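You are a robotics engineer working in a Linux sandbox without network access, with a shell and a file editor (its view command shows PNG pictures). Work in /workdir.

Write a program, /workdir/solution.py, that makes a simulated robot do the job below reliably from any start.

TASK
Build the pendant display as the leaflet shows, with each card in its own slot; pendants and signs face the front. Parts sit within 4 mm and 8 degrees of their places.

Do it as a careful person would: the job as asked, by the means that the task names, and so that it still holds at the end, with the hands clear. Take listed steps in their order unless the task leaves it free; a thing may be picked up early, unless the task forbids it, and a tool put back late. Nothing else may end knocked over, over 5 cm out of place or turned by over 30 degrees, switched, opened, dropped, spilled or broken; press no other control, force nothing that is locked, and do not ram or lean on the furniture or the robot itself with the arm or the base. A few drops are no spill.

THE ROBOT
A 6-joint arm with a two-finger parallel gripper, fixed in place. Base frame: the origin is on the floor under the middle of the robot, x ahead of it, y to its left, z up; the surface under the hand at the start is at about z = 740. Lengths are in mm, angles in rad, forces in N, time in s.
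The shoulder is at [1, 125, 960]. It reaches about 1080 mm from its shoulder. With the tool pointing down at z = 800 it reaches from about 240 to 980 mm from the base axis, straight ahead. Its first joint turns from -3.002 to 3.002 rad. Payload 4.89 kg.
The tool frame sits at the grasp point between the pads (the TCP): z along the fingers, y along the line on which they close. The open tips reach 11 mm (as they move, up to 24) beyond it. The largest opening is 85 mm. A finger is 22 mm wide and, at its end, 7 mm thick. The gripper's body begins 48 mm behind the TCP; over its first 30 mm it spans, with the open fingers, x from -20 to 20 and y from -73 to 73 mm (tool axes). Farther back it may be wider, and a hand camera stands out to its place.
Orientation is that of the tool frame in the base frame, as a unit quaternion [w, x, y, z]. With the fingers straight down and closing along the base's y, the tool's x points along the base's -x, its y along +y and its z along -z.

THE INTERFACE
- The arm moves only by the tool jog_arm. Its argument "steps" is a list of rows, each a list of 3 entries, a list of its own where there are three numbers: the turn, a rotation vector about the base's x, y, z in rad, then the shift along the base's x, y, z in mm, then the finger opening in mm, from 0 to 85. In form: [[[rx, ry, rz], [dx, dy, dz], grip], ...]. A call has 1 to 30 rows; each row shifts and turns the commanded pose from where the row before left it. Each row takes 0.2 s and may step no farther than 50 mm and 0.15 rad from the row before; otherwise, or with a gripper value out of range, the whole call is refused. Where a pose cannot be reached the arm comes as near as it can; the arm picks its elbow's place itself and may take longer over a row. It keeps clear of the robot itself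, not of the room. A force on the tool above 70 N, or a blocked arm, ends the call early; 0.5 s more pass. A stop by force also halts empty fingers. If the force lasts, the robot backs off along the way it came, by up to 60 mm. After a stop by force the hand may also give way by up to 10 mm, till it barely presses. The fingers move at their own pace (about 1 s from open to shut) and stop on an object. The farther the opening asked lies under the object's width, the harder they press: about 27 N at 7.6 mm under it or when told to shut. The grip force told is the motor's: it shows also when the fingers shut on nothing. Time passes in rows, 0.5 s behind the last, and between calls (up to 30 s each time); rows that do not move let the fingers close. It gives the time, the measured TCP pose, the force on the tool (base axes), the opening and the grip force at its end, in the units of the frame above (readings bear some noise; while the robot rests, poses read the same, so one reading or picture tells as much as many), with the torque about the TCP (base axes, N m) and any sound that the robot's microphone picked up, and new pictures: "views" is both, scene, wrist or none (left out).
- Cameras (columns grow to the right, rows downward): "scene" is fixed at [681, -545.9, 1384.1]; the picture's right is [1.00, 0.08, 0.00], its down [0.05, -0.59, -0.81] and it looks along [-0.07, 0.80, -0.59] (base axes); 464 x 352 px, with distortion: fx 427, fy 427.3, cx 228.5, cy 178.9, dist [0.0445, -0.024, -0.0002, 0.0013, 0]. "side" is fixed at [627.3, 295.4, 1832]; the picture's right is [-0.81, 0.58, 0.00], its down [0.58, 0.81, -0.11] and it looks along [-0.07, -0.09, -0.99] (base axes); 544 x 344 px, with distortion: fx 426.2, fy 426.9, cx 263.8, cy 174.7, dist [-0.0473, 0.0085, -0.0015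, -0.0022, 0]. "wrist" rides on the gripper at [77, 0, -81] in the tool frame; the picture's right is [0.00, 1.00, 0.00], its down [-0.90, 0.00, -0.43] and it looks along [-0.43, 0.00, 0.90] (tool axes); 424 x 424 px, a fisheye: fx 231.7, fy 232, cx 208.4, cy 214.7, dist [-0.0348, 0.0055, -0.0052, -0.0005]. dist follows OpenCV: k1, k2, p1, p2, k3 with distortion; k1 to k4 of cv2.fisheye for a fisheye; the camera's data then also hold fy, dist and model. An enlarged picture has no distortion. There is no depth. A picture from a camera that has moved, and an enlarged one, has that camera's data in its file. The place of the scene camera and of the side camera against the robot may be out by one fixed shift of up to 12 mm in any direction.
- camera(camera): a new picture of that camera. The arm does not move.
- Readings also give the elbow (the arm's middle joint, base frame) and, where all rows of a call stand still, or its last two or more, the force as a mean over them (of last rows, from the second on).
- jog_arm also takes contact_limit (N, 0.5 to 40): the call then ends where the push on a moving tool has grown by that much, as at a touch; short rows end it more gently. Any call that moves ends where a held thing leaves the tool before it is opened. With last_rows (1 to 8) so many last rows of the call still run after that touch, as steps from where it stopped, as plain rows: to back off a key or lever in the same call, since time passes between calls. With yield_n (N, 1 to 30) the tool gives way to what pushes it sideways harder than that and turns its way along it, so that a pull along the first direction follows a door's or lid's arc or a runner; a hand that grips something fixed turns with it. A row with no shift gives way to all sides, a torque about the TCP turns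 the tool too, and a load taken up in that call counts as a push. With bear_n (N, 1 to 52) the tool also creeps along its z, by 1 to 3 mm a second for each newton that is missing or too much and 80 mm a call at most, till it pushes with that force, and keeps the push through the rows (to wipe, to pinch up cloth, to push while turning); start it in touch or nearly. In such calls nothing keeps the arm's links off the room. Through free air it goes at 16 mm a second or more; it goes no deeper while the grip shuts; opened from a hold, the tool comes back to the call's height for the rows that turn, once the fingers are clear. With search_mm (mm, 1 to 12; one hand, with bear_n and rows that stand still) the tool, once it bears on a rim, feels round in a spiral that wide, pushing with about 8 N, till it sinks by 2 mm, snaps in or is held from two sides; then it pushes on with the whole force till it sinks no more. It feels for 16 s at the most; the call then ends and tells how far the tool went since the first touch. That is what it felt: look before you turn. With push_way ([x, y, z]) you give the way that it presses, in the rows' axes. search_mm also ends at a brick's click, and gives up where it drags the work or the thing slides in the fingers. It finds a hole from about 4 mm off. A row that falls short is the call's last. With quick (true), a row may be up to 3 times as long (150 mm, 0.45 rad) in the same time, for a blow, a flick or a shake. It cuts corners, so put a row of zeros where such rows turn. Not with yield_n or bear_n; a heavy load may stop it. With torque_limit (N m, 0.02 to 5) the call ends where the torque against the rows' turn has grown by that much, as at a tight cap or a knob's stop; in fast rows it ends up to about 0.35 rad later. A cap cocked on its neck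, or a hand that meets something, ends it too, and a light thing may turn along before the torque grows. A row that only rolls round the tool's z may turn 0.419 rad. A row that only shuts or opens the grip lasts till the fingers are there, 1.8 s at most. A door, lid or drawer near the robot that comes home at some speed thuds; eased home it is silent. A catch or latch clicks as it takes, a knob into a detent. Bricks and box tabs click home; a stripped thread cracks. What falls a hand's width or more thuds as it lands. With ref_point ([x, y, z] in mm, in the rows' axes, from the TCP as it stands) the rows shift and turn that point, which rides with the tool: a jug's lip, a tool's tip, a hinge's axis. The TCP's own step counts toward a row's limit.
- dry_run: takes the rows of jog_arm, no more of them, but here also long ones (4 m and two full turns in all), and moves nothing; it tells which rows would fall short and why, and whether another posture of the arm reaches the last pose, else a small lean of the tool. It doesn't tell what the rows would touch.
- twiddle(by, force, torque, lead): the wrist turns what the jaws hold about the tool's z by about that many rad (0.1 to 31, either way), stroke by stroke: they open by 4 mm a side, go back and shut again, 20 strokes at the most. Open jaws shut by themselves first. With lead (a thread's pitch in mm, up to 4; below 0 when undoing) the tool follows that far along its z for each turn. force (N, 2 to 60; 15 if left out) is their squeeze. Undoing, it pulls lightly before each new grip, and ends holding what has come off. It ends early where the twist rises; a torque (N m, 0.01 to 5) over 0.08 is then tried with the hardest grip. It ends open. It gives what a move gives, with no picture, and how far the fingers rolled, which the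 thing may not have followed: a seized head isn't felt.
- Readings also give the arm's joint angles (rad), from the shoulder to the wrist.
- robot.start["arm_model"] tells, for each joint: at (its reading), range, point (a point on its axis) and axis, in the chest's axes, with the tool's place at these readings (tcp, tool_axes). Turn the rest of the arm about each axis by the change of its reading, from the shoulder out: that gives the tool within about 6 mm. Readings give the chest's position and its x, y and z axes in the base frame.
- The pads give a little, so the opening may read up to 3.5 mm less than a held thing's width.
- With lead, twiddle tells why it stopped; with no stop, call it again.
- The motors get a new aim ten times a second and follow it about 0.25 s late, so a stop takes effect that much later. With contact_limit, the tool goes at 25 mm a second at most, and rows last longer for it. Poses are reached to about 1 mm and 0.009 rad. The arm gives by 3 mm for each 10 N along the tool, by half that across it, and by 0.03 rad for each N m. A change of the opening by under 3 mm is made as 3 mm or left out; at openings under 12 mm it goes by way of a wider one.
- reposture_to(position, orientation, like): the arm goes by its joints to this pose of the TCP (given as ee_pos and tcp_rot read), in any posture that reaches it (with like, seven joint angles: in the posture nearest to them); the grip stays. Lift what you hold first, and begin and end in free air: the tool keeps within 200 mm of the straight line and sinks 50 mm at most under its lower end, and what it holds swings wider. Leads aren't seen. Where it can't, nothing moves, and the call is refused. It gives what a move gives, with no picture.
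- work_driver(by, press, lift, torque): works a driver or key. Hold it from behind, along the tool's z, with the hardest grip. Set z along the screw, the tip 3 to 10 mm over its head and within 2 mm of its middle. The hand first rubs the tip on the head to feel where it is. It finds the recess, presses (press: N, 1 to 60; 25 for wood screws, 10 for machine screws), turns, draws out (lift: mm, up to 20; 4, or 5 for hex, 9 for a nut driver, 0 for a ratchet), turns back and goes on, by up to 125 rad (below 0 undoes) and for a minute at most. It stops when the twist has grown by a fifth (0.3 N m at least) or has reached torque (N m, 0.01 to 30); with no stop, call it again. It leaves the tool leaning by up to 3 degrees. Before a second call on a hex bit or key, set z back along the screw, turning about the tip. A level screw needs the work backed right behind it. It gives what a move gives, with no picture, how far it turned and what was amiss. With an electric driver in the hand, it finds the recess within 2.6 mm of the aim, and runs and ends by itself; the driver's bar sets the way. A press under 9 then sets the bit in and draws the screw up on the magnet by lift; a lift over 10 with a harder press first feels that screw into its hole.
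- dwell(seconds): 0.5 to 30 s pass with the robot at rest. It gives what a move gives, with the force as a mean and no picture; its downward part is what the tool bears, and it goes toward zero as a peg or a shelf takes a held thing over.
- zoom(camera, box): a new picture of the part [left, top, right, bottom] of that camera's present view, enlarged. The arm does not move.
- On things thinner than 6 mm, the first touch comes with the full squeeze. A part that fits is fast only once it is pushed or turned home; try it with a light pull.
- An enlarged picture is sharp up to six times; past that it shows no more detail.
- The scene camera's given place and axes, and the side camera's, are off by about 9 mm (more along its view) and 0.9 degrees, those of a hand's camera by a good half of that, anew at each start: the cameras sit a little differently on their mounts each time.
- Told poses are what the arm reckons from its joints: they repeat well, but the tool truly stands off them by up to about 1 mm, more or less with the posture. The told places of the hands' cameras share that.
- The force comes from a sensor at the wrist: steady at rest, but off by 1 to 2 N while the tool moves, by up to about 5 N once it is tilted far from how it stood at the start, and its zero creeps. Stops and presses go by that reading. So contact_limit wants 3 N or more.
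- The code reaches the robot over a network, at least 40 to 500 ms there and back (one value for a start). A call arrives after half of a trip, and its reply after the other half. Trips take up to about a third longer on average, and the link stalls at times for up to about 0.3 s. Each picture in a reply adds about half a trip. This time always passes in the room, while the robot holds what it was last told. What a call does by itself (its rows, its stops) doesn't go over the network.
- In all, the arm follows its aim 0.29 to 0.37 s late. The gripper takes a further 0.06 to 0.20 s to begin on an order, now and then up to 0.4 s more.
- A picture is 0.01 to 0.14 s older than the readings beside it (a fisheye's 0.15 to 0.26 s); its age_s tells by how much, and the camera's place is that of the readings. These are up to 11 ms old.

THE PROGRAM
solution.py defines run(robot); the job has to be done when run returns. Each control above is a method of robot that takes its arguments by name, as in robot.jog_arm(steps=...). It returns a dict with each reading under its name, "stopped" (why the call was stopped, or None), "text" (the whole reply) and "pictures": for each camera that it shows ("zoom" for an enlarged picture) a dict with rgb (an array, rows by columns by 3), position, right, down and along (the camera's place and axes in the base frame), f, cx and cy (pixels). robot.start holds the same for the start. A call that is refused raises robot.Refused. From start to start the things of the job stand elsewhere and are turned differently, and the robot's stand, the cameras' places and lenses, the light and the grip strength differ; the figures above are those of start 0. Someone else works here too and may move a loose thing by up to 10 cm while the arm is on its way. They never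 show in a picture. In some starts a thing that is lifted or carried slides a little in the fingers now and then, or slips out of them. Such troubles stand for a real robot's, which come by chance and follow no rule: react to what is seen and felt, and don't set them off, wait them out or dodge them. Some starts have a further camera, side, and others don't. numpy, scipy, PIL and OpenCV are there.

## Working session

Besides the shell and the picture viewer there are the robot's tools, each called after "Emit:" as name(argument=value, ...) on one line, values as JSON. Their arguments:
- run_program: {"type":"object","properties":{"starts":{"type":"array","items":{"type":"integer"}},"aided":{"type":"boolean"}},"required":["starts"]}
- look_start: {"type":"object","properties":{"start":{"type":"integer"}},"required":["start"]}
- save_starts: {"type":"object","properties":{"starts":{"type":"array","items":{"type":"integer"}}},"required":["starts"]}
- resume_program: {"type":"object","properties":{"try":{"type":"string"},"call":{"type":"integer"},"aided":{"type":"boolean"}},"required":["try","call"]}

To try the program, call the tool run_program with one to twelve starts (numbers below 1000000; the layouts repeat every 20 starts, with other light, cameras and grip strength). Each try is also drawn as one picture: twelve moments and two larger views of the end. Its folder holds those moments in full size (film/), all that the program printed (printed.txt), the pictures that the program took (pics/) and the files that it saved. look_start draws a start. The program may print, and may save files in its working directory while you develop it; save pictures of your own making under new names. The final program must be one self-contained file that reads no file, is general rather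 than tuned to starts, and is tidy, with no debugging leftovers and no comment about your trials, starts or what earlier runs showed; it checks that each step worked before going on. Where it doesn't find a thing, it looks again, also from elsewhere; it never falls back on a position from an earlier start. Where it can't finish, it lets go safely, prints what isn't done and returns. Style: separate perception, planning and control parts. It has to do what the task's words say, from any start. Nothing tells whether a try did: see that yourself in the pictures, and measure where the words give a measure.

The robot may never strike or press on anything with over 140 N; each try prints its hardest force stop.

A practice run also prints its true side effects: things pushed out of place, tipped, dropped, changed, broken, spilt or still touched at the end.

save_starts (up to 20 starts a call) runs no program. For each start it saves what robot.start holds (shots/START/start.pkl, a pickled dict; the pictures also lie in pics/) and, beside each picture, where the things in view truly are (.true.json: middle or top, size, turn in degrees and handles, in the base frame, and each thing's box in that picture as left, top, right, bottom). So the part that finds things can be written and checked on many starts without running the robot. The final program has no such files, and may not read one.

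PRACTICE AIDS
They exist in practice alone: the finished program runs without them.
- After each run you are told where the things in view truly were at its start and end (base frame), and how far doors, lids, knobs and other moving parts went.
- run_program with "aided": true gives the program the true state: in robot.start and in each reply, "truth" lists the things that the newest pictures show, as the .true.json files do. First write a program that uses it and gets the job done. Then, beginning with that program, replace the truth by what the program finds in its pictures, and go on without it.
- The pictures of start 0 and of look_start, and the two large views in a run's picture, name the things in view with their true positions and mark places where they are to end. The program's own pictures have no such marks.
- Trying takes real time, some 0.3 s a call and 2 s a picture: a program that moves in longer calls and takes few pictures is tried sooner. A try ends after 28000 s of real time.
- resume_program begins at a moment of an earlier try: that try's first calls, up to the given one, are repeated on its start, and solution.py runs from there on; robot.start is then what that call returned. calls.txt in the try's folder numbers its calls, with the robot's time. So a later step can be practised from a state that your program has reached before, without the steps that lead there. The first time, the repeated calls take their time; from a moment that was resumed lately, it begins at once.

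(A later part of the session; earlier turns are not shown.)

```bash
cd /workdir; cat src/55_survey.py src/60_job.py
```

```text
# ======================================================================
# Perception: where to look, at the start and whenever something is amiss
# ======================================================================

class Surveyor:
    """Keeps the world up to date, moving the camera as needed."""

    CLEAR = 0.67    # a part with less support than this may truly be somewhere else

    def __init__(self, pilot, world, scene_picture):
        self.pilot, self.world = pilot, world
        origin, sight = np.array(scene_picture["position"]), np.array(scene_picture["along"])
        self.centre = origin + sight * (TABLE_HEIGHT - origin[2]) / sight[2]

    def pictures(self, target, looks, floor, points=None, low=0):
        """One picture, enlarged if points are given, for each (direction, slant, distance) within reach."""
        return [self.pilot.photo() if points is None else self.pilot.close_up(points)
                for look in looks if self.pilot.look_at(target, *look, floor, low)]

    # ---- finding everything

    def survey(self):
        """Finds all things. Where one is missing, it looks again from other places."""
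        for turn in (0.0, 0.45, -0.45):
            self.world.forget()
            try:
                return self.survey_from(turn)
            except Trouble as trouble:
                print(f"Looking again: {trouble}.")
        raise Trouble("not all parts could be found")

    def survey_from(self, turn):
        pilot, world = self.pilot, self.world
        outward = bearing(self.centre)
        sideways = np.array([-np.sin(outward), np.cos(outward), 0])
        wide = [view for offset in (300, 0, -300)
                for view in self.pictures(self.centre + offset * sideways, [(outward + turn, 25, 470)], 280)]
        if not wide:
            raise Trouble("the table is out of reach")
        self.find_boards(wide, world.boards)
        base = world.base
        looks = [(bearing(base.middle) + turn + side * DEG, slant, 370) for side, slant in ((-95, 12), (95, 20), (0, 42))]
        close = self.pictures(base.middle, looks, 190, base.corners)
        wide.append(pilot.photo())
        if len(close) < 2:
            raise Trouble("the base is out of reach")
        pilot.mount = calibrate(close, base)
        note("mount", twist(pilot.mount), [round(support([v], base, ()), 2) for v in close])  # dev
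        if support(close, base, ()) < 0.5:
            raise Trouble("the base is not to be seen")
        world.table = base.pose[2, 3]
        for view in wide:
            view.mount = pilot.mount
        top = self.find_boards(wide, [world.tray, world.rack])
        world.leaflet.pose = top.find(LEAFLET_CLUES, world.table, FULL_TURN)[0][1] @ LEAFLET_LEAN
        wide += self.pictures(world.tray.middle, [(bearing(world.tray.middle) + turn, 10, 360)], 190)
        self.read_tray(wide)
        rails = find_rails(wide + close, TopView(wide, self.centre, 600), world.bodies(), world.table, 3)
        if len(rails) < 3:
            raise Trouble("a rail is missing")
        world.parts += rails
        self.read_rack(wide)
        self.calibrate_closely(close)
        for rail in rails:
            note("rail pattern", pattern(wide, rail, world.bodies()))  # dev
            if (rail.pose[2, 2] < 0.99 or pattern(wide, rail, world.bodies()) < 0.05) and not self.examine(rail):
                raise Trouble("a rail is missing")

    def find_boards(self, views, boards):
        top = TopView(views, self.centre, 600)
        for board in boards:
            board.pose = top.find(BOARD_CLUES[board.name], self.world.table, HALF_TURN)[0][1]
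        return top

    def read_board(self, views, board, contents, reach, play):
        """Finds which way round a board stands, by the parts (name, shape, pose on it) that it should hold.

        The board may be off by reach, and each part on it by play.
        """
        def parts_at(frame):
            return [Body(name, shape, frame @ place) for name, shape, place in contents]

        scene, fits = self.world.bodies([board]), []
        for frame in (board.pose, board.pose @ spin(z=np.pi)):
            group = joined([board.at(frame)] + parts_at(frame), frame)
            search(views, group, scene, resting(group, reach, 0, 0, 0.06), 3.5)
            guess = board.at(group.pose)
            locate(views, guess, scene + parts_at(guess.pose), 5)
            parts = parts_at(guess.pose)
            fits.append((np.mean([locate(views, part, [guess] + parts, play) for part in parts]), guess.pose, parts))
        fit, board.pose, parts = max(fits, key=lambda fit: fit[0])
        note(board.name, [round(fit[0], 2) for fit in fits])  # dev
        if fit < 0.45:
            raise Trouble(f"the {board.name} does not hold its parts")
        self.world.parts += parts
        return parts

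    def read_tray(self, views):
        sides = [("side", SIDE, shift(*slot, BOARD - SOCKET)) for slot in TRAY_SLOTS]
        header = "header", HEADER, level((0, LONG_SLOT_Y, BOARD - SOCKET), np.pi)
        self.read_board(views, self.world.tray, sides + [header], 30, 4)

    def read_rack(self, views):
        rack = self.world.rack
        contents = [("card", CARD, shift(*slot, BOARD - SOCKET)) for slot in RACK_SLOTS]
        contents.append(("nameplate", NAMEPLATE, shift(0, -110.5, 17)))
        *cards, _ = parts = self.read_board(views, rack, contents, 7, 0)
        fronts = []
        for side in (0, 0.25, -0.25):
            fronts += self.pictures(apply(rack.pose, (0, 16, 35)), [(heading(rack.pose) + np.pi / 2 + side, 38, 330)],
                                    60, apply(rack.pose, spots((-105, 105), (-120, 110), 50)))
            self.fit_board(fronts, rack, 5)
            for part in parts:
                locate(fronts, part, self.world.bodies())
            if fronts and name_cards(fronts, cards, views[1].table_colour) == 0:
                return
        if not fronts:
            raise Trouble("the cards can't be seen from their front")

    def calibrate_closely(self, views):
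        """Looks at one spot of the base from as near as the work is done, from all sides."""
        pilot, world, base = self.pilot, self.world, self.world.base
        others = boxes_of(world.bodies([base]))
        x = max((-1, 1), key=lambda x: clearance(base.pose @ box((60 * x, 145 * x), 85, (20, 150))[None], others, 200))
        spot = apply(base.pose, (95 * x, -45, BOARD))
        for turn in np.arange(4) * np.pi / 2:
            if pilot.visit([tool_pose(spot + z * UP, heading(base.pose) + turn) for z in (75, 100, 130)], 25):
                views.append(pilot.close_up(spot + CORNERS * (60, 60, 0)))
        pilot.mount = adjust_mount(views, pilot.mount, base, world.bodies())
        note("mount", twist(pilot.mount), [round(support([v], base, world.bodies()), 2) for v in views])  # dev
        for body in world.bodies([base]):
            body.pose = shift(z=base.pose[2, 3] - world.table) @ body.pose
        world.table = base.pose[2, 3]

    # ---- measuring from where the hand is

    def fit_board(self, views, board, reach, least=0.5):
        """Fits a board within reach of its place and takes what is on it along. Gives its support, if over least."""
        world = self.world
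        riders = world.riders(board, [self.pilot.held])
        members = [board] + [part for part in riders if reach > 20 or part in world.built and part.shape not in PLATES]
        group, scene = joined(members, board.pose), world.bodies(members + riders * (reach > 20))
        for spread, turn, cell in ((reach, 0.6, 5.0),) * (reach > 20) + ((min(reach, 6), 0.04, 1.0),) * (reach > 0):
            search(views, group, scene, resting(group, spread, 0, 0, turn), cell)
        refine(views, {group: resting(group, 2.0, 0.4, 1e-5, 0.02)}, scene)
        fit, move = support(views, group, scene), group.pose @ inverse(board.pose)
        note(board.name, round(fit, 2), twist(inverse(board.pose) @ group.pose))  # dev
        if fit <= least:
            return 0.0
        for body in [board] + riders:
            body.pose = move @ body.pose
        return fit

    def fit_loose(self, part, reach):
        """Fits a part that is about to be gripped, and tells whether it is there.

        The hand sees a standing plate edge-on, so its place along its length is taken from the board that holds it.
        """
        world = self.world
        board, slot = world.holder(part), world.slot_of(part)
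        if not board:
            return locate(self.pilot.look(part.corners), part, world.bodies(), reach * (part.shape is not CARD)) > 0.45
        views = self.pilot.look(np.r_[part.corners, part.middle + CORNERS * (45, 45, 30)])
        found = self.fit_board(views, board, reach)
        if slot:
            part.pose = slot.pose
            return found > 0
        guess, scene = part.at(part.pose), world.bodies([part])
        search(views, guess, scene, np.array([0, reach / 2, 0, 0, 0, 0]), 1.0)
        refine(views, {guess: np.minimum(freedom_of(part), (0.2, 2, 0.3, 1, 1, 1))}, scene)
        if support(views, guess, scene) < 0.45:
            return found > 0 and world.in_slot(part)
        part.pose = guess.pose
        return True

    def fit_held(self, views, grasp, regular):
        """Finds how the held part sits in the fingers: as they took it by that grasp, unless it has clearly slid."""
        def fit(drop, spans, freedom):
            group = joined([part], pads)
            group.pose = pads @ shift(z=drop)
            search(views, group, scene, np.array(spans), 1.2)
            refine(views, {group: freedom}, scene)
            note("held", round(support(views, group, scene), 2), twist(inverse(pads) @ group.pose))  # dev
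            return support(views, group, scene), group.pose

        pilot, part = self.pilot, self.pilot.held
        part.pose = pilot.tool @ inverse(grasp)
        pads, scene = pilot.tool @ shift(z=fingertip(pilot.opening) - 4), self.world.bodies([part])
        tight, loose = (1, 0.4, 1, 0.004, 0.008, 0.004), (1.5, 0.4, 1.5, 0.004, 0.03, 0.004)
        found, frame = fit(0, np.zeros(6), SLACK[part.shape]) if regular else fit(0, (3, 0, 3, 0, 0, 0), tight)
        if found < 0.8 and not (regular and part.shape in (CARD, NAMEPLATE)):
            better, slid = fit(6, (4, 0, 13, 0, 0.1 if regular else 0.2, 0), loose)
            frame = slid if better > found + (0.02 if part.shape is RAIL else 0.2) else frame
        part.pose = frame @ inverse(pads) @ part.pose
        pilot.grasp = inverse(part.pose) @ pilot.tool

    # ---- checking, and looking again

    def inspect(self, seats):
        """Looks at filled seats from the display's front, and empties those whose part is not right."""
        world = self.world
        points = np.concatenate([seat.part.at(seat.pose).corners for seat in seats])
        middle = (points.min(0) + points.max(0)) / 2
        aside = -0.8 * np.sign(seats[0].frame[0, 3]) if seats[0].kind == "side" else 0.3
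        look = heading(world.base.pose) + np.pi / 2 + aside, 42, 200 + 0.4 * np.linalg.norm(np.ptp(points, axis=0))
        views = self.pictures(middle, [look], 60, np.r_[points, middle + CORNERS * (55, 55, 10)], low=14)
        self.fit_board(views, world.base, 3)
        for seat, part in [(seat, seat.part) for seat in seats]:
            part.pose = part.likely = seat.pose
            fit = fit_seated(views, part, world.bodies())
            note("SEATED", seat.name, round(fit, 2), twist(inverse(seat.pose) @ part.pose))  # dev
            if fit < 0.45 or part.shape is not SIDE and pattern(views, part, world.bodies()) < 0 or not seat.takes(part):
                seat.part, part.pose = None, seat.pose if fit < 0.45 else part.pose
                self.seek(part, [seat.pose])
                for orphan in world.orphans():
                    self.seek(orphan)

    def seek(self, part, hints=()):
        """Makes sure of where a part is: where it is thought to be, or else wherever it can be found."""
        fit = self.examine(part)
        if fit < self.CLEAR:
            self.find_again(part, hints, fit)

    def examine(self, part):
        """Looks closely at a part from both sides and finds which way round it is. Gives its support, if it is there."""
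        world = self.world
        across = part.pose[:3, 1 if part.slope > 45 * DEG else 2]
        looks = [(bearing(across) + turn + 0.35, 38, 230 + 0.5 * part.shape.half.max()) for turn in (0, np.pi)]
        views = self.pictures(part.middle, looks, 100, np.r_[part.corners, part.middle + CORNERS * 45], low=14)
        if len(views) < 2:
            views += self.pictures(part.middle, [(bearing(part.middle), 10, 300)], 100, part.corners, low=14)
        if world.holder(part):
            self.fit_board(views, world.holder(part), 3)
        scene = world.bodies([part])
        fit, guess = fit_fallen(views, part, scene, world.laid_down(part))
        note("examine", part.name, [round(fit, 2)], twist(inverse(part.pose) @ guess.pose))  # dev
        if fit < (0.62 if part.shape is RAIL else 0.55) or not orient(views, guess, scene, part.likely):
            return 0.0
        world.put(part, guess.pose, fit >= self.CLEAR)
        return fit

    def refit(self, views):
        """Brings the boards and the loose rails up to date, in case they have been moved."""
        world = self.world
        for board in world.boards:
            if sum(view.shows(view.project(board.middle)) for view in views) > 1:
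                fit = self.fit_board(views, board, 6)
                if fit < 0.65:
                    self.fit_board(views, board, 110, max(fit, 0.5))
        for rail in world.loose:
            near = [view for view in views if np.linalg.norm(view.camera[:3, 3] - rail.middle) < 430]
            if rail.shape is RAIL and rail is not self.pilot.held and len(near) > 1:
                guess = rail.at(rail.pose)
                if locate(near, guess, world.bodies([rail]), 14) > max(0.62, support(near, rail, world.bodies()) + 0.1):
                    rail.pose = guess.pose

    def look_round(self, target, turns, span=0.0):
        """Whole pictures of a place from several sides, and, if a span is given, enlarged ones of that much round it."""
        target, whole, enlarged = np.r_[target[:2], self.world.table + 15], [], []
        for turn, slant in turns:
            if self.pilot.look_at(target, bearing(target) + turn * DEG, slant, 330, 190, 14):
                whole.append(self.pilot.photo())
                if span:
                    enlarged.append(self.pilot.close_up(target + 20 * UP + CORNERS * (span, span, 20)))
                    enlarged[-1].borrow_table_colour(whole[-1])
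        self.refit(whole)
        return whole, enlarged

    def find_again(self, part, hints=(), fit=0.0):
        """Finds a part that is not where it should be, looking from ever more sides. hints are likely poses.

        fit is its support where it is thought to be. A doubtful find stands if a round of looks brings no better one.
< truncated lines 275-307 >
... -1.3), (1.5, 1.3), (-1.5, -1.3), (-4.5, 0), (4.5, 0), (-6, 0), (6, 0)]


class Handler:
    """Carries out moves, by sight and by touch."""

    def __init__(self, pilot, surveyor):
        self.pilot, self.surveyor = pilot, surveyor

    def carry_out(self, move):
        """Takes the part to its place. If it won't go there, it is put back where it was."""
        pilot = self.pilot
        origin = self.pick(move)
        taken = pilot.grasp
        for last_try in (False, True):
            try:
                self.align(move, taken, 0.35 if last_try else 0.5)
                self.lower(move.place)
                return self.release(move.grip.width + move.place.spare, move.grip.standoff)
            except Slip:
                raise
            except Trouble as trouble:
                note("TROUBLE", trouble)  # dev
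                pilot.feel_to(shift(z=40) @ pilot.aim, 4.0, 15)
                if last_try:
                    pilot.travel_over(shift(z=30) @ origin)
                    raise
                self.surveyor.look_round(move.place.pose[:3, 3], ((-60, 15), (60, 15)))

    def pick(self, move):
        """Grips a part and lifts it. Gives the tool's pose in which it could be put back."""
        pilot, part, grip, plumb = self.pilot, move.part, move.grip, self.pilot.world.plumb
        part.pose, wider = move.start, hand_boxes(grip.width + 2 * SPARE)
        roomy = grip.width < 5 and clearance(part.pose @ grip.tool @ wider, pilot.world.obstacles([part])) > 5
        pilot.grip = grip.width + SPARE * (1 + roomy)
        hover = part.pose @ grip.tool @ shift(z=-grip.standoff)
        pilot.travel_over(hover)
        if pilot.aim[2, 3] > hover[2, 3] + 5 and pilot.feel_to(hover, 20.0, 8):
            raise Trouble(f"the hand met something on its way to the {part.name}")
        for reach in (6, 0):
            before = part.pose  # dev
            if not self.surveyor.fit_loose(part, reach):
                raise Trouble(f"the {part.name} is not where it was")
            note("pick", part.name, twist(inverse(before) @ part.pose))  # dev
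            if pilot.feel_to(plumb(part) @ shift(*3 * grip.by_edges * grip.normal) @ grip.tool, 4.0, 6):
                raise Trouble(f"the fingers met something at the {part.name}")
        if grip.by_edges:
            self.touch_down(grip, part.pose[:3, :3] @ grip.normal)
        pilot.set_grip(0)
        note("grip", pilot.reading["opening"], pilot.force)  # dev
        if not pilot.holds(grip.width):
            raise Trouble(f"the {part.name} is not between the fingers")
        origin = shift(*move.way) @ pilot.aim
        off = twist(inverse(plumb(part) @ grip.tool) @ pilot.tool) * (1, 0, 1, 0, 1, 0)
        pilot.held, pilot.held_width, pilot.grasp = part, grip.width, grip.tool @ pose(off[:3], off[3:])
        self.lift(move)
        return origin

    def lift(self, move):
        """Takes the held part out of where it is. A card that is wedged would take its rail along, so it is set straight."""
        pilot, turn = self.pilot, self.pilot.world.unwedging(move.part)
        steps = [shift(z=SKIM), shift(*move.way)] * int(move.way.any()) + [shift(z=22)]
        for step in [turn] * (turn is not None) + steps:
            if pilot.feel_to(step @ pilot.tool, 2.0, 15):
                raise Trouble(f"the {move.part.name} does not come free")

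    def touch_down(self, grip, normal):
        """Feels for what a thin part lies on, and backs off as far as the fingertips advance when they shut."""
        pilot = self.pilot
        advance = fingertip(grip.width) - fingertip(grip.width + SPARE)
        if pilot.feel_to(shift(*-normal * (advance + 7) * max(normal[2], 0.7)) @ pilot.aim, 0.8, 3):
            note("touch", pilot.tool[2, 3], pilot.aim[2, 3], pilot.force)  # dev
            pilot.follow([pilot.aim @ shift(z=-0.8 * advance)])

    def align(self, move, taken, least):
        """Brings the held part over its place, seeing both in the same pictures. Its board needs the support least."""
        pilot, part, place = self.pilot, move.part, move.place

        def entry(height=ENTRY):
            return shift(*place.way * (place.depth + height)) @ place.handover

        pilot.travel_over(entry(ENTRY + 12) @ pilot.grasp)
        for attempt in range(4):
            part.pose = pilot.tool @ inverse(pilot.grasp)
            goal = part.at(place.handover).corners
            feet = goal[:, 2] < goal[:, 2].min() + 6
            views = pilot.look(np.r_[part.corners, goal[feet].mean(0) + CORNERS * (40, 40, 10)])
            found = self.surveyor.fit_board(views, place.board, 0 if attempt else 5, least)
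            if not found and place.depth and not attempt:
                raise Trouble(f"the {place.board.name} is not where it was")
            self.surveyor.fit_held(views, taken, move.grip.regular)
            miss = np.abs((part.corners - part.at(entry()).corners)[feet, :2]).max()
            note("miss", round(miss, 2), twist(inverse(entry()) @ part.pose))  # dev
            if attempt and miss < (0.9 if place.depth else 3):
                break
            if attempt:
                pilot.aim = stepped(pilot.aim, 0.6 * step_between(pilot.aim, pilot.tool))
            if pilot.feel_to(entry() @ pilot.grasp, 4.0, 6):
                raise Trouble(f"the {part.name} met something over its place")

    def lower(self, place):
        """Lowers the part till it stops. Where it lands on a slot's rim, it is lifted and tried a little aside."""
        pilot, part, way = self.pilot, self.pilot.held, place.way
        goal, start, slide = part.at(place.handover), pilot.aim, 0.0
        across = goal.pose[:3, 1]
        for x, y in PROBES if place.depth else PROBES[:1]:
            above = shift(*np.cross(across, way) * x + across * y) @ start
            pilot.follow(line(pilot.aim, shift(*way * ((start - pilot.aim)[:3, 3] @ way)) @ pilot.aim, 8) + [above])
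            for limit in (6, 18):
                touched = pilot.feel_to(shift(*-way * (ENTRY + place.depth + 5)) @ above, 1.4, limit)
                part.pose = pilot.tool @ inverse(pilot.grasp)
                height = (part.middle - goal.middle) @ way
                note("down", (x, y), bool(touched), twist(inverse(goal.pose) @ part.pose), round(height, 1), pilot.force)  # dev
                if part.shape in PLATES or not 1.8 < height < place.depth - 2:
                    break
            if place.carriers and not touched and height < -4.2:
                raise Trouble(f"nothing bears the {part.name} at its place")
            if height < slide + (place.leeway if place.depth else 8):
                part.pose = part.likely = place.pose
                return
            slide = max(slide, height - place.depth)
        raise Trouble(f"the {part.name} does not go into its place")

    def release(self, opening, standoff):
        """Opens the fingers and draws them off the part."""
        pilot = self.pilot
        pilot.held, pilot.held_width = None, 0.0
        pilot.set_grip(min(opening, 85.0))
        pilot.follow(line(pilot.aim, pilot.aim @ shift(z=-standoff), 8))

    def back_off(self):
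        """After a trouble: sets a held part down on what is under it, lets go and draws the hand back."""
        pilot, part = self.pilot, self.pilot.held
        if part:
            pilot.held_width, width = 0.0, pilot.held_width
            if pilot.holds(width):
                height = part.at(pilot.tool @ inverse(pilot.grasp)).corners[:, 2].min() - pilot.world.table
                pilot.feel_to(shift(z=-height - 3) @ pilot.aim, 3.0, 5)
            part.pose = part.likely = pilot.tool @ inverse(pilot.grasp)
        self.release(max(pilot.opening + SPARE, pilot.grip), HOVER + 15)

    def drag(self, drag):
        """Presses the shut fingertips on a part and draws it along."""
        pilot, part = self.pilot, drag.part
        pilot.grip = 0.0
        near, *_, far = drawn_back(drag.tool)
        pilot.travel_over(far)
        blocked = any(pilot.feel_to(goal, 8.0, 6) for goal in (far, near))
        unloaded = pilot.force[2]
        if blocked or not pilot.feel_to(shift(z=-8) @ drag.tool, 0.8, 3):
            raise Trouble(f"the {part.name} is not under the fingertips")
        start = pilot.tool
        note("drag", unloaded, pilot.force, twist(inverse(drag.tool) @ pilot.tool))  # dev
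        pilot.press_along(drag.way, max(unloaded + 4, 1))
        note("dragged", pilot.force, (pilot.tool - start)[:3, 3], drag.way)  # dev
        part.pose = shift(*(pilot.tool - start)[:2, 3]) @ part.pose
        if pilot.tool[2, 3] < start[2, 3] - 4:
            part.pose = pilot.world.laid_down(part)
        pilot.follow(drawn_back(pilot.aim))


# ======================================================================
# The job
# ======================================================================

class Builder:
    """Fills the seats in the leaflet's order. One that can't be filled for now is tried again after the next."""

    STEPS, DRAGS = 36, 6    # for one seat, at most
    ALL_STEPS = 160         # for the whole display, at most
    SETBACK = 3             # the steps that a failure counts as, on top of its own

    def __init__(self, robot):
        self.world = World()
        self.pilot = Pilot(robot, self.world)
        self.surveyor = Surveyor(self.pilot, self.world, robot.start["pictures"]["scene"])
        self.handler = Handler(self.pilot, self.surveyor)
        self.steps, self.grudges = collections.Counter(), collections.defaultdict(collections.Counter)

    def build(self):
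        """Builds the display, looks it over, and puts right what has been disturbed on the way."""
        seats = self.world.seats
        self.surveyor.survey()
        for _ in range(3):
            while any(self.fill(seat) for seat in seats if seat.ready and self.may_work_on(seat)):
                pass
            plates = [seat for seat in seats if seat.part and seat.part.shape in PLATES]
            for _, row in itertools.groupby(plates, lambda seat: seat.carriers):
                self.surveyor.inspect(list(row))
            if all(seat.part for seat in seats):
                return

    def may_work_on(self, seat):
        return self.steps[seat] < self.STEPS and sum(self.steps.values()) < self.ALL_STEPS

    def fill(self, seat):
        """Works on a seat for as long as there is a step to take. Tells whether the display has changed."""
        world, built = self.world, self.world.built
        try:
            if all(part.name != seat.kind for part in world.loose):
                self.steps[seat] += self.SETBACK
                self.surveyor.find_again(next(p for p in world.parts if p.name == seat.kind and p.pose is None))
            while not seat.part and self.may_work_on(seat):
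                self.steps[seat] += 1
                for rail in [part for part in world.loose if part.shape is RAIL and self.steps[seat] % 5 == 0]:
                    self.surveyor.seek(rail)
                self.attempt(self.next_step(seat), seat)
        except Trouble as trouble:
            print(f"The {seat.name} has to wait: {trouble}.")
            note("FAILED", seat.name, trouble)  # dev
            self.steps[seat] += self.SETBACK
        return world.built != built

    def next_step(self, seat):
        """A move or drag that helps to fill the seat. What lies where the display is built goes first."""
        world, chain, grudges = self.world, self.pilot.chain, self.grudges[seat]
        intruders = [part for part in world.loose if world.in_the_way(part)]
        fitting = [part for part in intruders or world.loose if part.name == seat.kind]
        if not seat.ready:
            fitting, intruders = [], [part for part in fitting if world.board_under(part) is world.base]
        if not fitting + intruders:
            raise Trouble("it can't be found" if seat.ready else "what carries it is not in place")
        part = (fitting + intruders)[0]
        drags = grudges["drags"] < self.DRAGS and not world.in_slot(part)
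        elusive = part.shape in PLATES and grudges["misses"] > 2 * (grudges["drags"] + 1)
        step = (drags and elusive and plan_drag(chain, world, part, grudges)
                or plan_move(chain, world, fitting, seat, grudges) or plan_move(chain, world, intruders, None, grudges)
                or drags and plan_drag(chain, world, part, grudges) or plan_clearing(chain, world, part, grudges))
        if not step:
            raise Trouble(f"there is no room to grip the {part.name}")
        return step

    def attempt(self, step, seat):
        """Carries out a move or a drag, and sees where the part has got to."""
        part, hints, grudges = step.part, [step.part.pose], self.grudges[seat]
        if isinstance(step, Move): note("MOVE", seat.name, part.name, round(step.cost, 1), type(step.place).__name__, twist(step.place.frame), twist(step.grip.tool), step.grip.width, round(np.linalg.norm(twist(step.place.short)[3:]), 2))  # dev
        else: note("DRAG", part.name, step.cost, twist(step.tool), step.way)  # dev
        self.world.unseat(part)
        try:
            if isinstance(step, Drag):
                self.handler.drag(step)
            else:
                hints.append(step.place.pose)
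                grudges[step.place.frame.tobytes()] += 2 * (step.place is not seat)
                self.handler.carry_out(step)
                seat.part = part if step.place is seat else None
        except Trouble as trouble:
            print(f"{seat.name}: {trouble}.")
            note("TROUBLE", trouble)  # dev
            grudges["misses"] += not self.pilot.held
            self.handler.back_off()
            if isinstance(trouble, Slip):
                return self.surveyor.find_again(part, hints)
            self.steps[seat] += self.SETBACK
            if isinstance(step, Move):
                grudges[step.grip] += 3
            self.surveyor.look_round(part.middle, ((-60, 15), (60, 15)))
        if seat.part:
            self.surveyor.inspect([seat])
        else:
            self.surveyor.seek(part, hints)
        for carrier in step.place.carriers if isinstance(step, Move) and not seat.part else ():
            if carrier.part:
                self.surveyor.inspect([carrier])

    def finish(self):
        """Leaves the hand empty and above everything."""
        pilot = self.pilot
        if pilot.held:
            self.handler.back_off()
        rise = max(self.world.table + 260 - pilot.aim[2, 3], 0)
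        pilot.follow(line(pilot.aim, shift(z=rise) @ pilot.aim, 20))


def run(robot):
    builder = Builder(robot)
    for stage in (builder.build, builder.finish):
        try:
            stage()
        except (Trouble, robot.Refused) as trouble:
            print(f"Stopped: {trouble}.")
    missing = [seat.name for seat in builder.world.seats if not seat.part]
    print("Not in place: " + ", ".join(missing) + "." if missing else "The display is built.")
```

```bash
cd /workdir; sed -n 268,300p src/55_survey.py; head -12 src/60_job.py; cat src/40_planning.py src/50_control.py
```

```text
        self.refit(whole)
        return whole, enlarged

    def find_again(self, part, hints=(), fit=0.0):
        """Finds a part that is not where it should be, looking from ever more sides. hints are likely poses.

        fit is its support where it is thought to be. A doubtful find stands if a round of looks brings no better one.
        """
        last, views = part.at(part.likely if part.pose is None else part.pose), []
        best, tried = (fit, last.pose), []
        for spread, turns in ((60, ((-100, 30), (0, 0), (0, 35), (100, 30))), (90, ((-50, 40), (50, 40), (180, 20))),
                              (140, ((-140, 35), (140, 35), (20, 10)))):
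            part.pose = None
            whole, enlarged = self.look_round(last.middle, turns, 1.3 * spread * (part.shape.half.max() < 100))
            views = views[-2:] + whole
            for pictures, reach in ((enlarged, 0.7 * spread), (views, spread), (views, 0)):
                if len(pictures) < 2:
                    continue
                part.pose = None
                if reach:
                    guesses = Hunt(pictures, last, self.world.bodies(), self.world.table, reach).run(hints)
                guess = next((g for g in guesses if all(g.distance_to(frame) > 10 for frame in tried)), guesses[0])
                part.pose, part.likely = guess.pose, last.pose
                fit = self.examine(part)
                if fit >= self.CLEAR:
                    return
                best = max(best, (fit, part.pose), key=lambda pair: pair[0])
                tried += map(guess.turned, FLIPS)
            if best[0]:
                return self.world.put(part, best[1], False)
        part.pose = None


# ======================================================================
# Control: picking a part up and setting it down
# ======================================================================

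ENTRY = 9.0         # how far over the rim of its place a part is lined up
PROBES = [(0, 0), (0, -4.5), (0, 0), (-1.5, 0), (1.5, 0), (0, 1.3), (0, -1.3), (-3, 0), (3, 0), (0, 2.6), (0, -2.6),
          (-1.5, 1.3), (1.5, -1.3), (1.5, 1.3), (-1.5, -1.3), (-4.5, 0), (4.5, 0), (-6, 0), (6, 0)]


class Handler:

# ======================================================================
# Planning: what the arm can reach, and how it gets there untouched
# ======================================================================

class Chain:
    """The arm's kinematics, from the model that the robot gives of itself."""

    def __init__(self, start):
        model = start["arm_model"]
        chest = pose(start["chest position"], turn_of(np.array(start["chest axes"]).T))
        self.live = [i for i, axis in enumerate(model["axis"]) if np.any(axis)]
        self.zero, self.range = np.array(model["at"])[self.live], np.array(model["range"])[self.live]
        self.points = apply(chest, np.array(model["point"])[self.live])
        self.axes = unit(np.array(model["axis"])[self.live] @ chest[:3, :3].T)
        self.tool = chest @ pose(model["tcp"], turn_of(np.array(model["tool_axes"]).T))

    def forward(self, joints):
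        """The tool's pose, and each joint's point and axis."""
        frame, points, axes = np.eye(4), [], []
        for point, axis, angle in zip(self.points, self.axes, joints - self.zero):
            points.append(apply(frame, point))
            axes.append(frame[:3, :3] @ axis)
            link = pose(turn=axis * angle)
            link[:3, 3] = point - link[:3, :3] @ point
            frame = frame @ link
        return frame @ self.tool, np.array(points), np.array(axes)

    def solve(self, target, joints):
        """The joint angles for a pose that lie next to the given ones, limits aside; None if there are none."""
        for _ in range(30):
            tool, points, axes = self.forward(joints)
            error = step_between(tool, target) * [1, 1, 1, 300, 300, 300]
            if np.abs(error).max() < 1:
                return joints
            slopes = np.hstack([np.cross(axes, tool[:3, 3] - points), axes * 300]).T
            change = np.linalg.solve(slopes.T @ slopes + 25 * np.eye(len(joints)), slopes.T @ error)
            joints = joints + change / max(1, np.abs(change).max() / 0.4)
        return None

    def allows(self, joints, spare):
        """Whether these angles keep off the joints' ends, a stretched elbow and a flat wrist."""
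        return (joints is not None and (joints > self.range[:, 0] + spare).all()
                and (joints < self.range[:, 1] - spare).all() and joints[2] > 0.3 and np.sin(joints[4]) > 0.3)

    def posture(self, target, spare=0.1):
        """The angles with which the arm reaches a pose in its usual posture, or None."""
        seed = self.zero.copy()
        seed[0] += wrap(np.arctan2(target[1, 3], target[0, 3]) - np.arctan2(self.tool[1, 3], self.tool[0, 3]))
        seed[-1] += turn_of(inverse(self.forward(seed)[0]) @ target)[2]
        joints = self.solve(target, seed)
        if joints is not None:
            joints[-1] = wrap(joints[-1])
        return joints if self.allows(joints, spare) else None

    def wrist_boxes(self, joints):
        return np.array([shift(*point) @ box(58, 58, 62) for point in self.forward(joints)[1][3:5]])


def tool_pose(position, direction, pitch=0.0):
    """The tool pointing down with its camera looking that way; pitch raises the camera's gaze."""
    return level(position, direction) @ spin(y=-pitch) @ POINTING_DOWN


def gaze(target, direction, slant, distance, low=0.0):
    """The tool's pose from which the camera sees a point, slanted from the vertical and low in its picture."""
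    tool = tool_pose((0, 0, 0), direction, slant + low - 25.4 * DEG)
    sight = (level((0, 0, 0), direction) @ spin(y=-slant))[:3, 2]
    return shift(*(target + sight * distance - (tool @ CAMERA_IN_TOOL)[:3, 3])) @ tool


def facing(tool):
    """The direction that the camera looks in, seen from above."""
    return np.arctan2(-tool[0, 1], tool[1, 1])


def line(start, end, stride=40.0):
    """Evenly spaced poses on the straight way between two poses, without the first."""
    step = step_between(start, end)
    count = int(np.ceil(max(np.linalg.norm(step[:3]) / stride, np.linalg.norm(step[3:]) / 0.12, 0.1)))
    return [stepped(start, step * (i + 1) / count) for i in range(count)]


def swing(start, end, turn):
    """Poses from start to end on which the tool turns about the vertical by turn; it starts and ends slowly."""
    rest = step_between(spin(z=turn) @ start, end)[3:]
    way = end[:3, 3] - start[:3, 3]
    count = int(np.ceil(1.5 * max(np.linalg.norm(way) / 45, (abs(turn) + np.linalg.norm(rest)) / 0.14, 0.1)))
    poses = []
    for part in (np.arange(count) + 1) / count:
        part = part * part * (3 - 2 * part)
        frame = spin(z=turn * (part - 1)) @ spin(*rest * part) @ spin(z=turn) @ start
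        frame[:3, 3] = start[:3, 3] + way * part
        poses.append(frame)
    return poses


def sweep_clearance(poses, moving, obstacles):
    """The least gap between boxes that ride with the tool through these poses and the obstacles."""
    return clearance((np.array(poses)[:, None] @ moving).reshape(-1, 4, 4), obstacles)


def ascent(chain, joints, frame, moving, obstacles):
    """Poses that lead up from this one. Near the end of the arm's reach, they lead towards the shoulder as well."""
    poses, inward = [frame], unit((chain.points[0] - frame[:3, 3]) * (1, 1, 0))
    while len(poses) < 60 and poses[-1][2, 3] < TABLE_HEIGHT + 520:
        raised, drawn = shift(z=15) @ poses[-1], shift(*15 * inward) @ poses[-1]
        angles = chain.solve(raised, joints)
        bend = 0 if angles is None else angles[2]
        if bend < 0.5 + 0.02 * len(poses) and clearance(drawn @ moving, obstacles) > 18:
            poses.append(drawn)
        elif bend > 0.3:
            poses.append(raised)
            joints = angles
        else:
            break
    return poses


def first_fault(chain, joints, poses, obstacles):
    """What keeps the arm from going through these poses: its "reach", a "joint", an "obstacle", or None."""
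    for frame in poses:
        joints = chain.solve(frame, joints)
        if not chain.allows(joints, 0.02):
            return "reach" if joints is None or joints[2] <= 0.3 else "joint"
        if clearance(chain.wrist_boxes(joints), obstacles) < 5:
            return "obstacle"
    return None


def detours(chain, frame, ceiling):
    """Poses like this one above the ceiling, where the arm is far from stretched and free to turn the tool."""
    shoulder = chain.points[0] * (1, 1, 0)
    outward = unit(frame[:3, 3] * (1, 1, 0) - shoulder)
    return [pose(shoulder + radius * outward + (ceiling + height) * UP, turn_of(frame))
            for radius in (550, 450, 650) for height in (100, 50, 200)]


def plan_route(chain, joints, start, end, moving, obstacles, floor):
    """Up and across, as low as leaves room above the obstacles and the floor, to a pose over the end; or None."""
    there = chain.posture(end, 0.02)
    if there is None:
        return None
    ascents = ascent(chain, joints, start, moving, obstacles), ascent(chain, there, end, moving, obstacles)
    levels = [[frame[2, 3] for frame in poses] for poses in ascents]
    obstacles = np.concatenate([obstacles, [box(3000, 3000, (0, floor))]])
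    near, wanted = wrap(facing(end) - facing(start)), 18
    if np.linalg.norm(step_between(start, end) * [1, 1, 0, 150, 150, 150]) < 25:
        wanted = np.clip(sweep_clearance([start, end], moving, obstacles) - 3, 2, 18)
    for turn in (near, near - np.copysign(2 * np.pi, near)):
        for height in np.arange(min(start[2, 3], end[2, 3]), min(map(max, levels)) + 1, 15):
            up, down = (poses[:np.searchsorted(z, height - 1) + 1] for poses, z in zip(ascents, levels))
            across = swing(up[-1], down[-1], turn)
            dense = [frame for a, b in zip(up[-1:] + across, across) for frame in line(a, b, 15)]
            if sweep_clearance(dense, moving, obstacles) < wanted:
                continue
            over = sum(np.allclose(frame[:2, 3], end[:2, 3]) for frame in down) - 1
            route = up[:0:-2][::-1] + across + down[over:-1:2][::-1]
            fault = first_fault(chain, joints, route + line(route[-1], end), obstacles[:-1])
            if not fault:
                return route
            if fault == "joint":
                break
    return None


# ======================================================================
# Control: the robot's calls, in terms of poses
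# ======================================================================

PLAY = np.array([0.8, 0.8, 0.8, 0.006, 0.006, 0.006])   # how far the arm may rest from its aim


class Trouble(Exception):
    """A step did not go as planned."""


class Slip(Trouble):
    """The held part has left the fingers."""


class Arm:
    """Moves the tool through poses and takes pictures with the hand's camera."""

    def __init__(self, robot):
        self.robot, self.reading = robot, robot.start
        self.chain = Chain(robot.start)
        self.grip = min(robot.start["opening"], 85.0)
        self.mount, self.bias = np.eye(4), np.zeros(6)
        self.held_width = 0.0
        self.wide = self.view(robot.start["pictures"]["wrist"])
        self.aim = self.tool

    @property
    def read_tool(self):
        w, x, y, z = self.reading["tcp_rot"]
        return pose(self.reading["ee_pos"], Rotation.from_quat([x, y, z, w]).as_rotvec())

    @property
    def tool(self):
        """The tool's pose, in keeping with the camera places that the pictures tell."""
        return stepped(self.read_tool, self.bias)

    @property
    def joints(self):
        return np.array(self.reading["joint angles"])[self.chain.live]

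    @property
    def opening(self):
        return float(np.clip(max(self.reading["opening"], self.held_width), 0, 85))

    @property
    def force(self):
        return np.array(self.reading["force"])

    def follow(self, poses, rest=1, **options):
        """Goes through the poses; gives the reason if the robot stopped on the way."""
        rows, last = [], self.aim
        for frame in list(poses) + [poses[-1]] * rest:
            step = step_between(last, frame)
            rows.append([step[3:].tolist(), step[:3].tolist(), float(self.grip)])
            last = frame
        for first in range(0, len(rows), 30):
            self.reading = self.robot.jog_arm(steps=rows[first:first + 30], **options)
            stop = self.reading["stopped"]
            if stop:
                note("STOP", stop[:58], self.force)  # dev
                break
        error = step_between(last, self.tool) * (np.linalg.norm(self.force) < 3)
        self.aim = self.stopped_aim(self.aim, last) if stop else stepped(last, error - np.clip(error, -PLAY, PLAY))
        if self.held_width and ("left the tool" in (stop or "") or not self.holds(self.held_width)):
            raise Slip("the part slipped out of the fingers")
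        return stop

    def holds(self, width):
        """Whether the shut fingers have something that wide between them."""
        return max(width - 5, 0.4 * width) < self.reading["opening"] < width + 3

    def stopped_aim(self, start, end):
        """After a touch the robot's aim stays on the line it was following; after other stops it is the tool."""
        if "on the row's line" not in self.reading["stopped"]:
            return self.tool
        way = step_between(start, end)
        return stepped(start, way * (step_between(start, self.tool)[:3] @ way[:3]) / (way[:3] @ way[:3] + 1e-9))

    def feel_to(self, goal, stride, limit):
        """Goes straight to a pose, and stops where the tool is pushed back."""
        return self.follow(line(self.aim, goal, stride), contact_limit=limit)

    def press_along(self, way, force):
        """Makes a level shift while it keeps pressing down with that force, as the sensor reads it."""
        poses = [self.aim] * 3 + line(self.aim, shift(*way) @ self.aim, 2.5)
        self.follow(poses, bear_n=float(force), push_way=[0, 0, -1], contact_limit=15)
        self.aim = self.tool

        self.grip = opening
        return self.follow([self.aim], rest=2)

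    def view(self, picture):
        view = View(picture, self.mount, self.opening)
        self.bias = step_between(self.read_tool, view.tool)
        return view

    def photo(self):
        """The hand camera's whole picture."""
        return self.view(self.robot.camera(camera="wrist")["pictures"]["wrist"])

    def close_up(self, points):
        """An enlarged picture of the part of the view that holds these points."""
        pixels = self.wide.lens(apply(inverse(self.tool @ CAMERA_IN_TOOL @ self.mount), points))
        pixels = np.clip(pixels, 0, self.wide.size)
        low, high = pixels.min(0), pixels.max(0)
        half = np.clip((high - low).max() / 2 + 8, 36, 125)
        middle = np.clip((low + high) / 2, half, self.wide.size - half)
        frame = [float(v) for v in np.r_[middle - half, middle + half]]
        return self.view(self.robot.zoom(camera="wrist", box=frame)["pictures"]["zoom"])

    def look(self, points):
        """Pictures of these points from where the hand is."""
        view = self.close_up(points)
        pixels = view.project(points)
        return [view] + ([self.photo()] if ((pixels < -20) | (pixels > view.size + 20)).any() else [])


class Pilot(Arm):
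    """Takes the hand, and what it holds, through the room as it is known. A floor is a least height to keep."""

    def __init__(self, robot, world):
        super().__init__(robot)
        self.world = world
        self.held = self.grasp = None

    def moving_boxes(self):
        hand = hand_boxes(max(self.grip, self.opening))
        return np.concatenate([hand, inverse(self.grasp) @ self.held.shape.boxes]) if self.held else hand

    def route_to(self, goal, floor):
        obstacles, floor = self.world.obstacles([self.held], 25), self.world.table + floor
        return plan_route(self.chain, self.joints, self.aim, goal, self.moving_boxes(), obstacles, floor)

    def fly(self, route):
        stop = self.follow(route)
        if stop:
            raise Trouble(f"the arm was stopped on its way ({stop})")

    def travel_over(self, goal):
        """Goes to a pose above the goal, if need be by way of the open air nearer to the shoulder.

        What it holds is carried low; the empty hand stays over everything.
        """
        floors = [self.world.ceiling() - self.world.table] * (not self.held) + [25.0]
        for frame in (self.aim, goal, None):
            route = next(filter(None, (self.route_to(goal, floor) for floor in floors)), None)
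            if route:
                return self.fly(route)
            if frame is not None:
                note("DETOUR")  # dev
                self.visit(detours(self.chain, frame, self.world.ceiling([self.held])), floors[0])
        raise Trouble("there is no free way for the arm")

    def visit(self, goals, floor):
        """Goes to the first of these poses that is free and within reach. Tells whether there was one."""
        obstacles = self.world.obstacles([self.held], min(floor, 150))
        for goal in goals:
            route = clearance(goal @ self.moving_boxes(), obstacles) > 10 and self.route_to(goal, floor)
            if route:
                self.fly(route + line(route[-1], goal))
                return True
        return False

    def look_at(self, target, direction, slant, distance, floor=60.0, low=0):
        """Turns the camera on a point, from about that direction. Tells whether it could."""
        return self.visit([gaze(target, direction + turn, (slant + more) * DEG, distance + back, low * DEG)
                           for back in (0, 70) for turn in (0, -0.4, 0.4, -0.8, 0.8) for more in (0, 12, -12)], floor)
```

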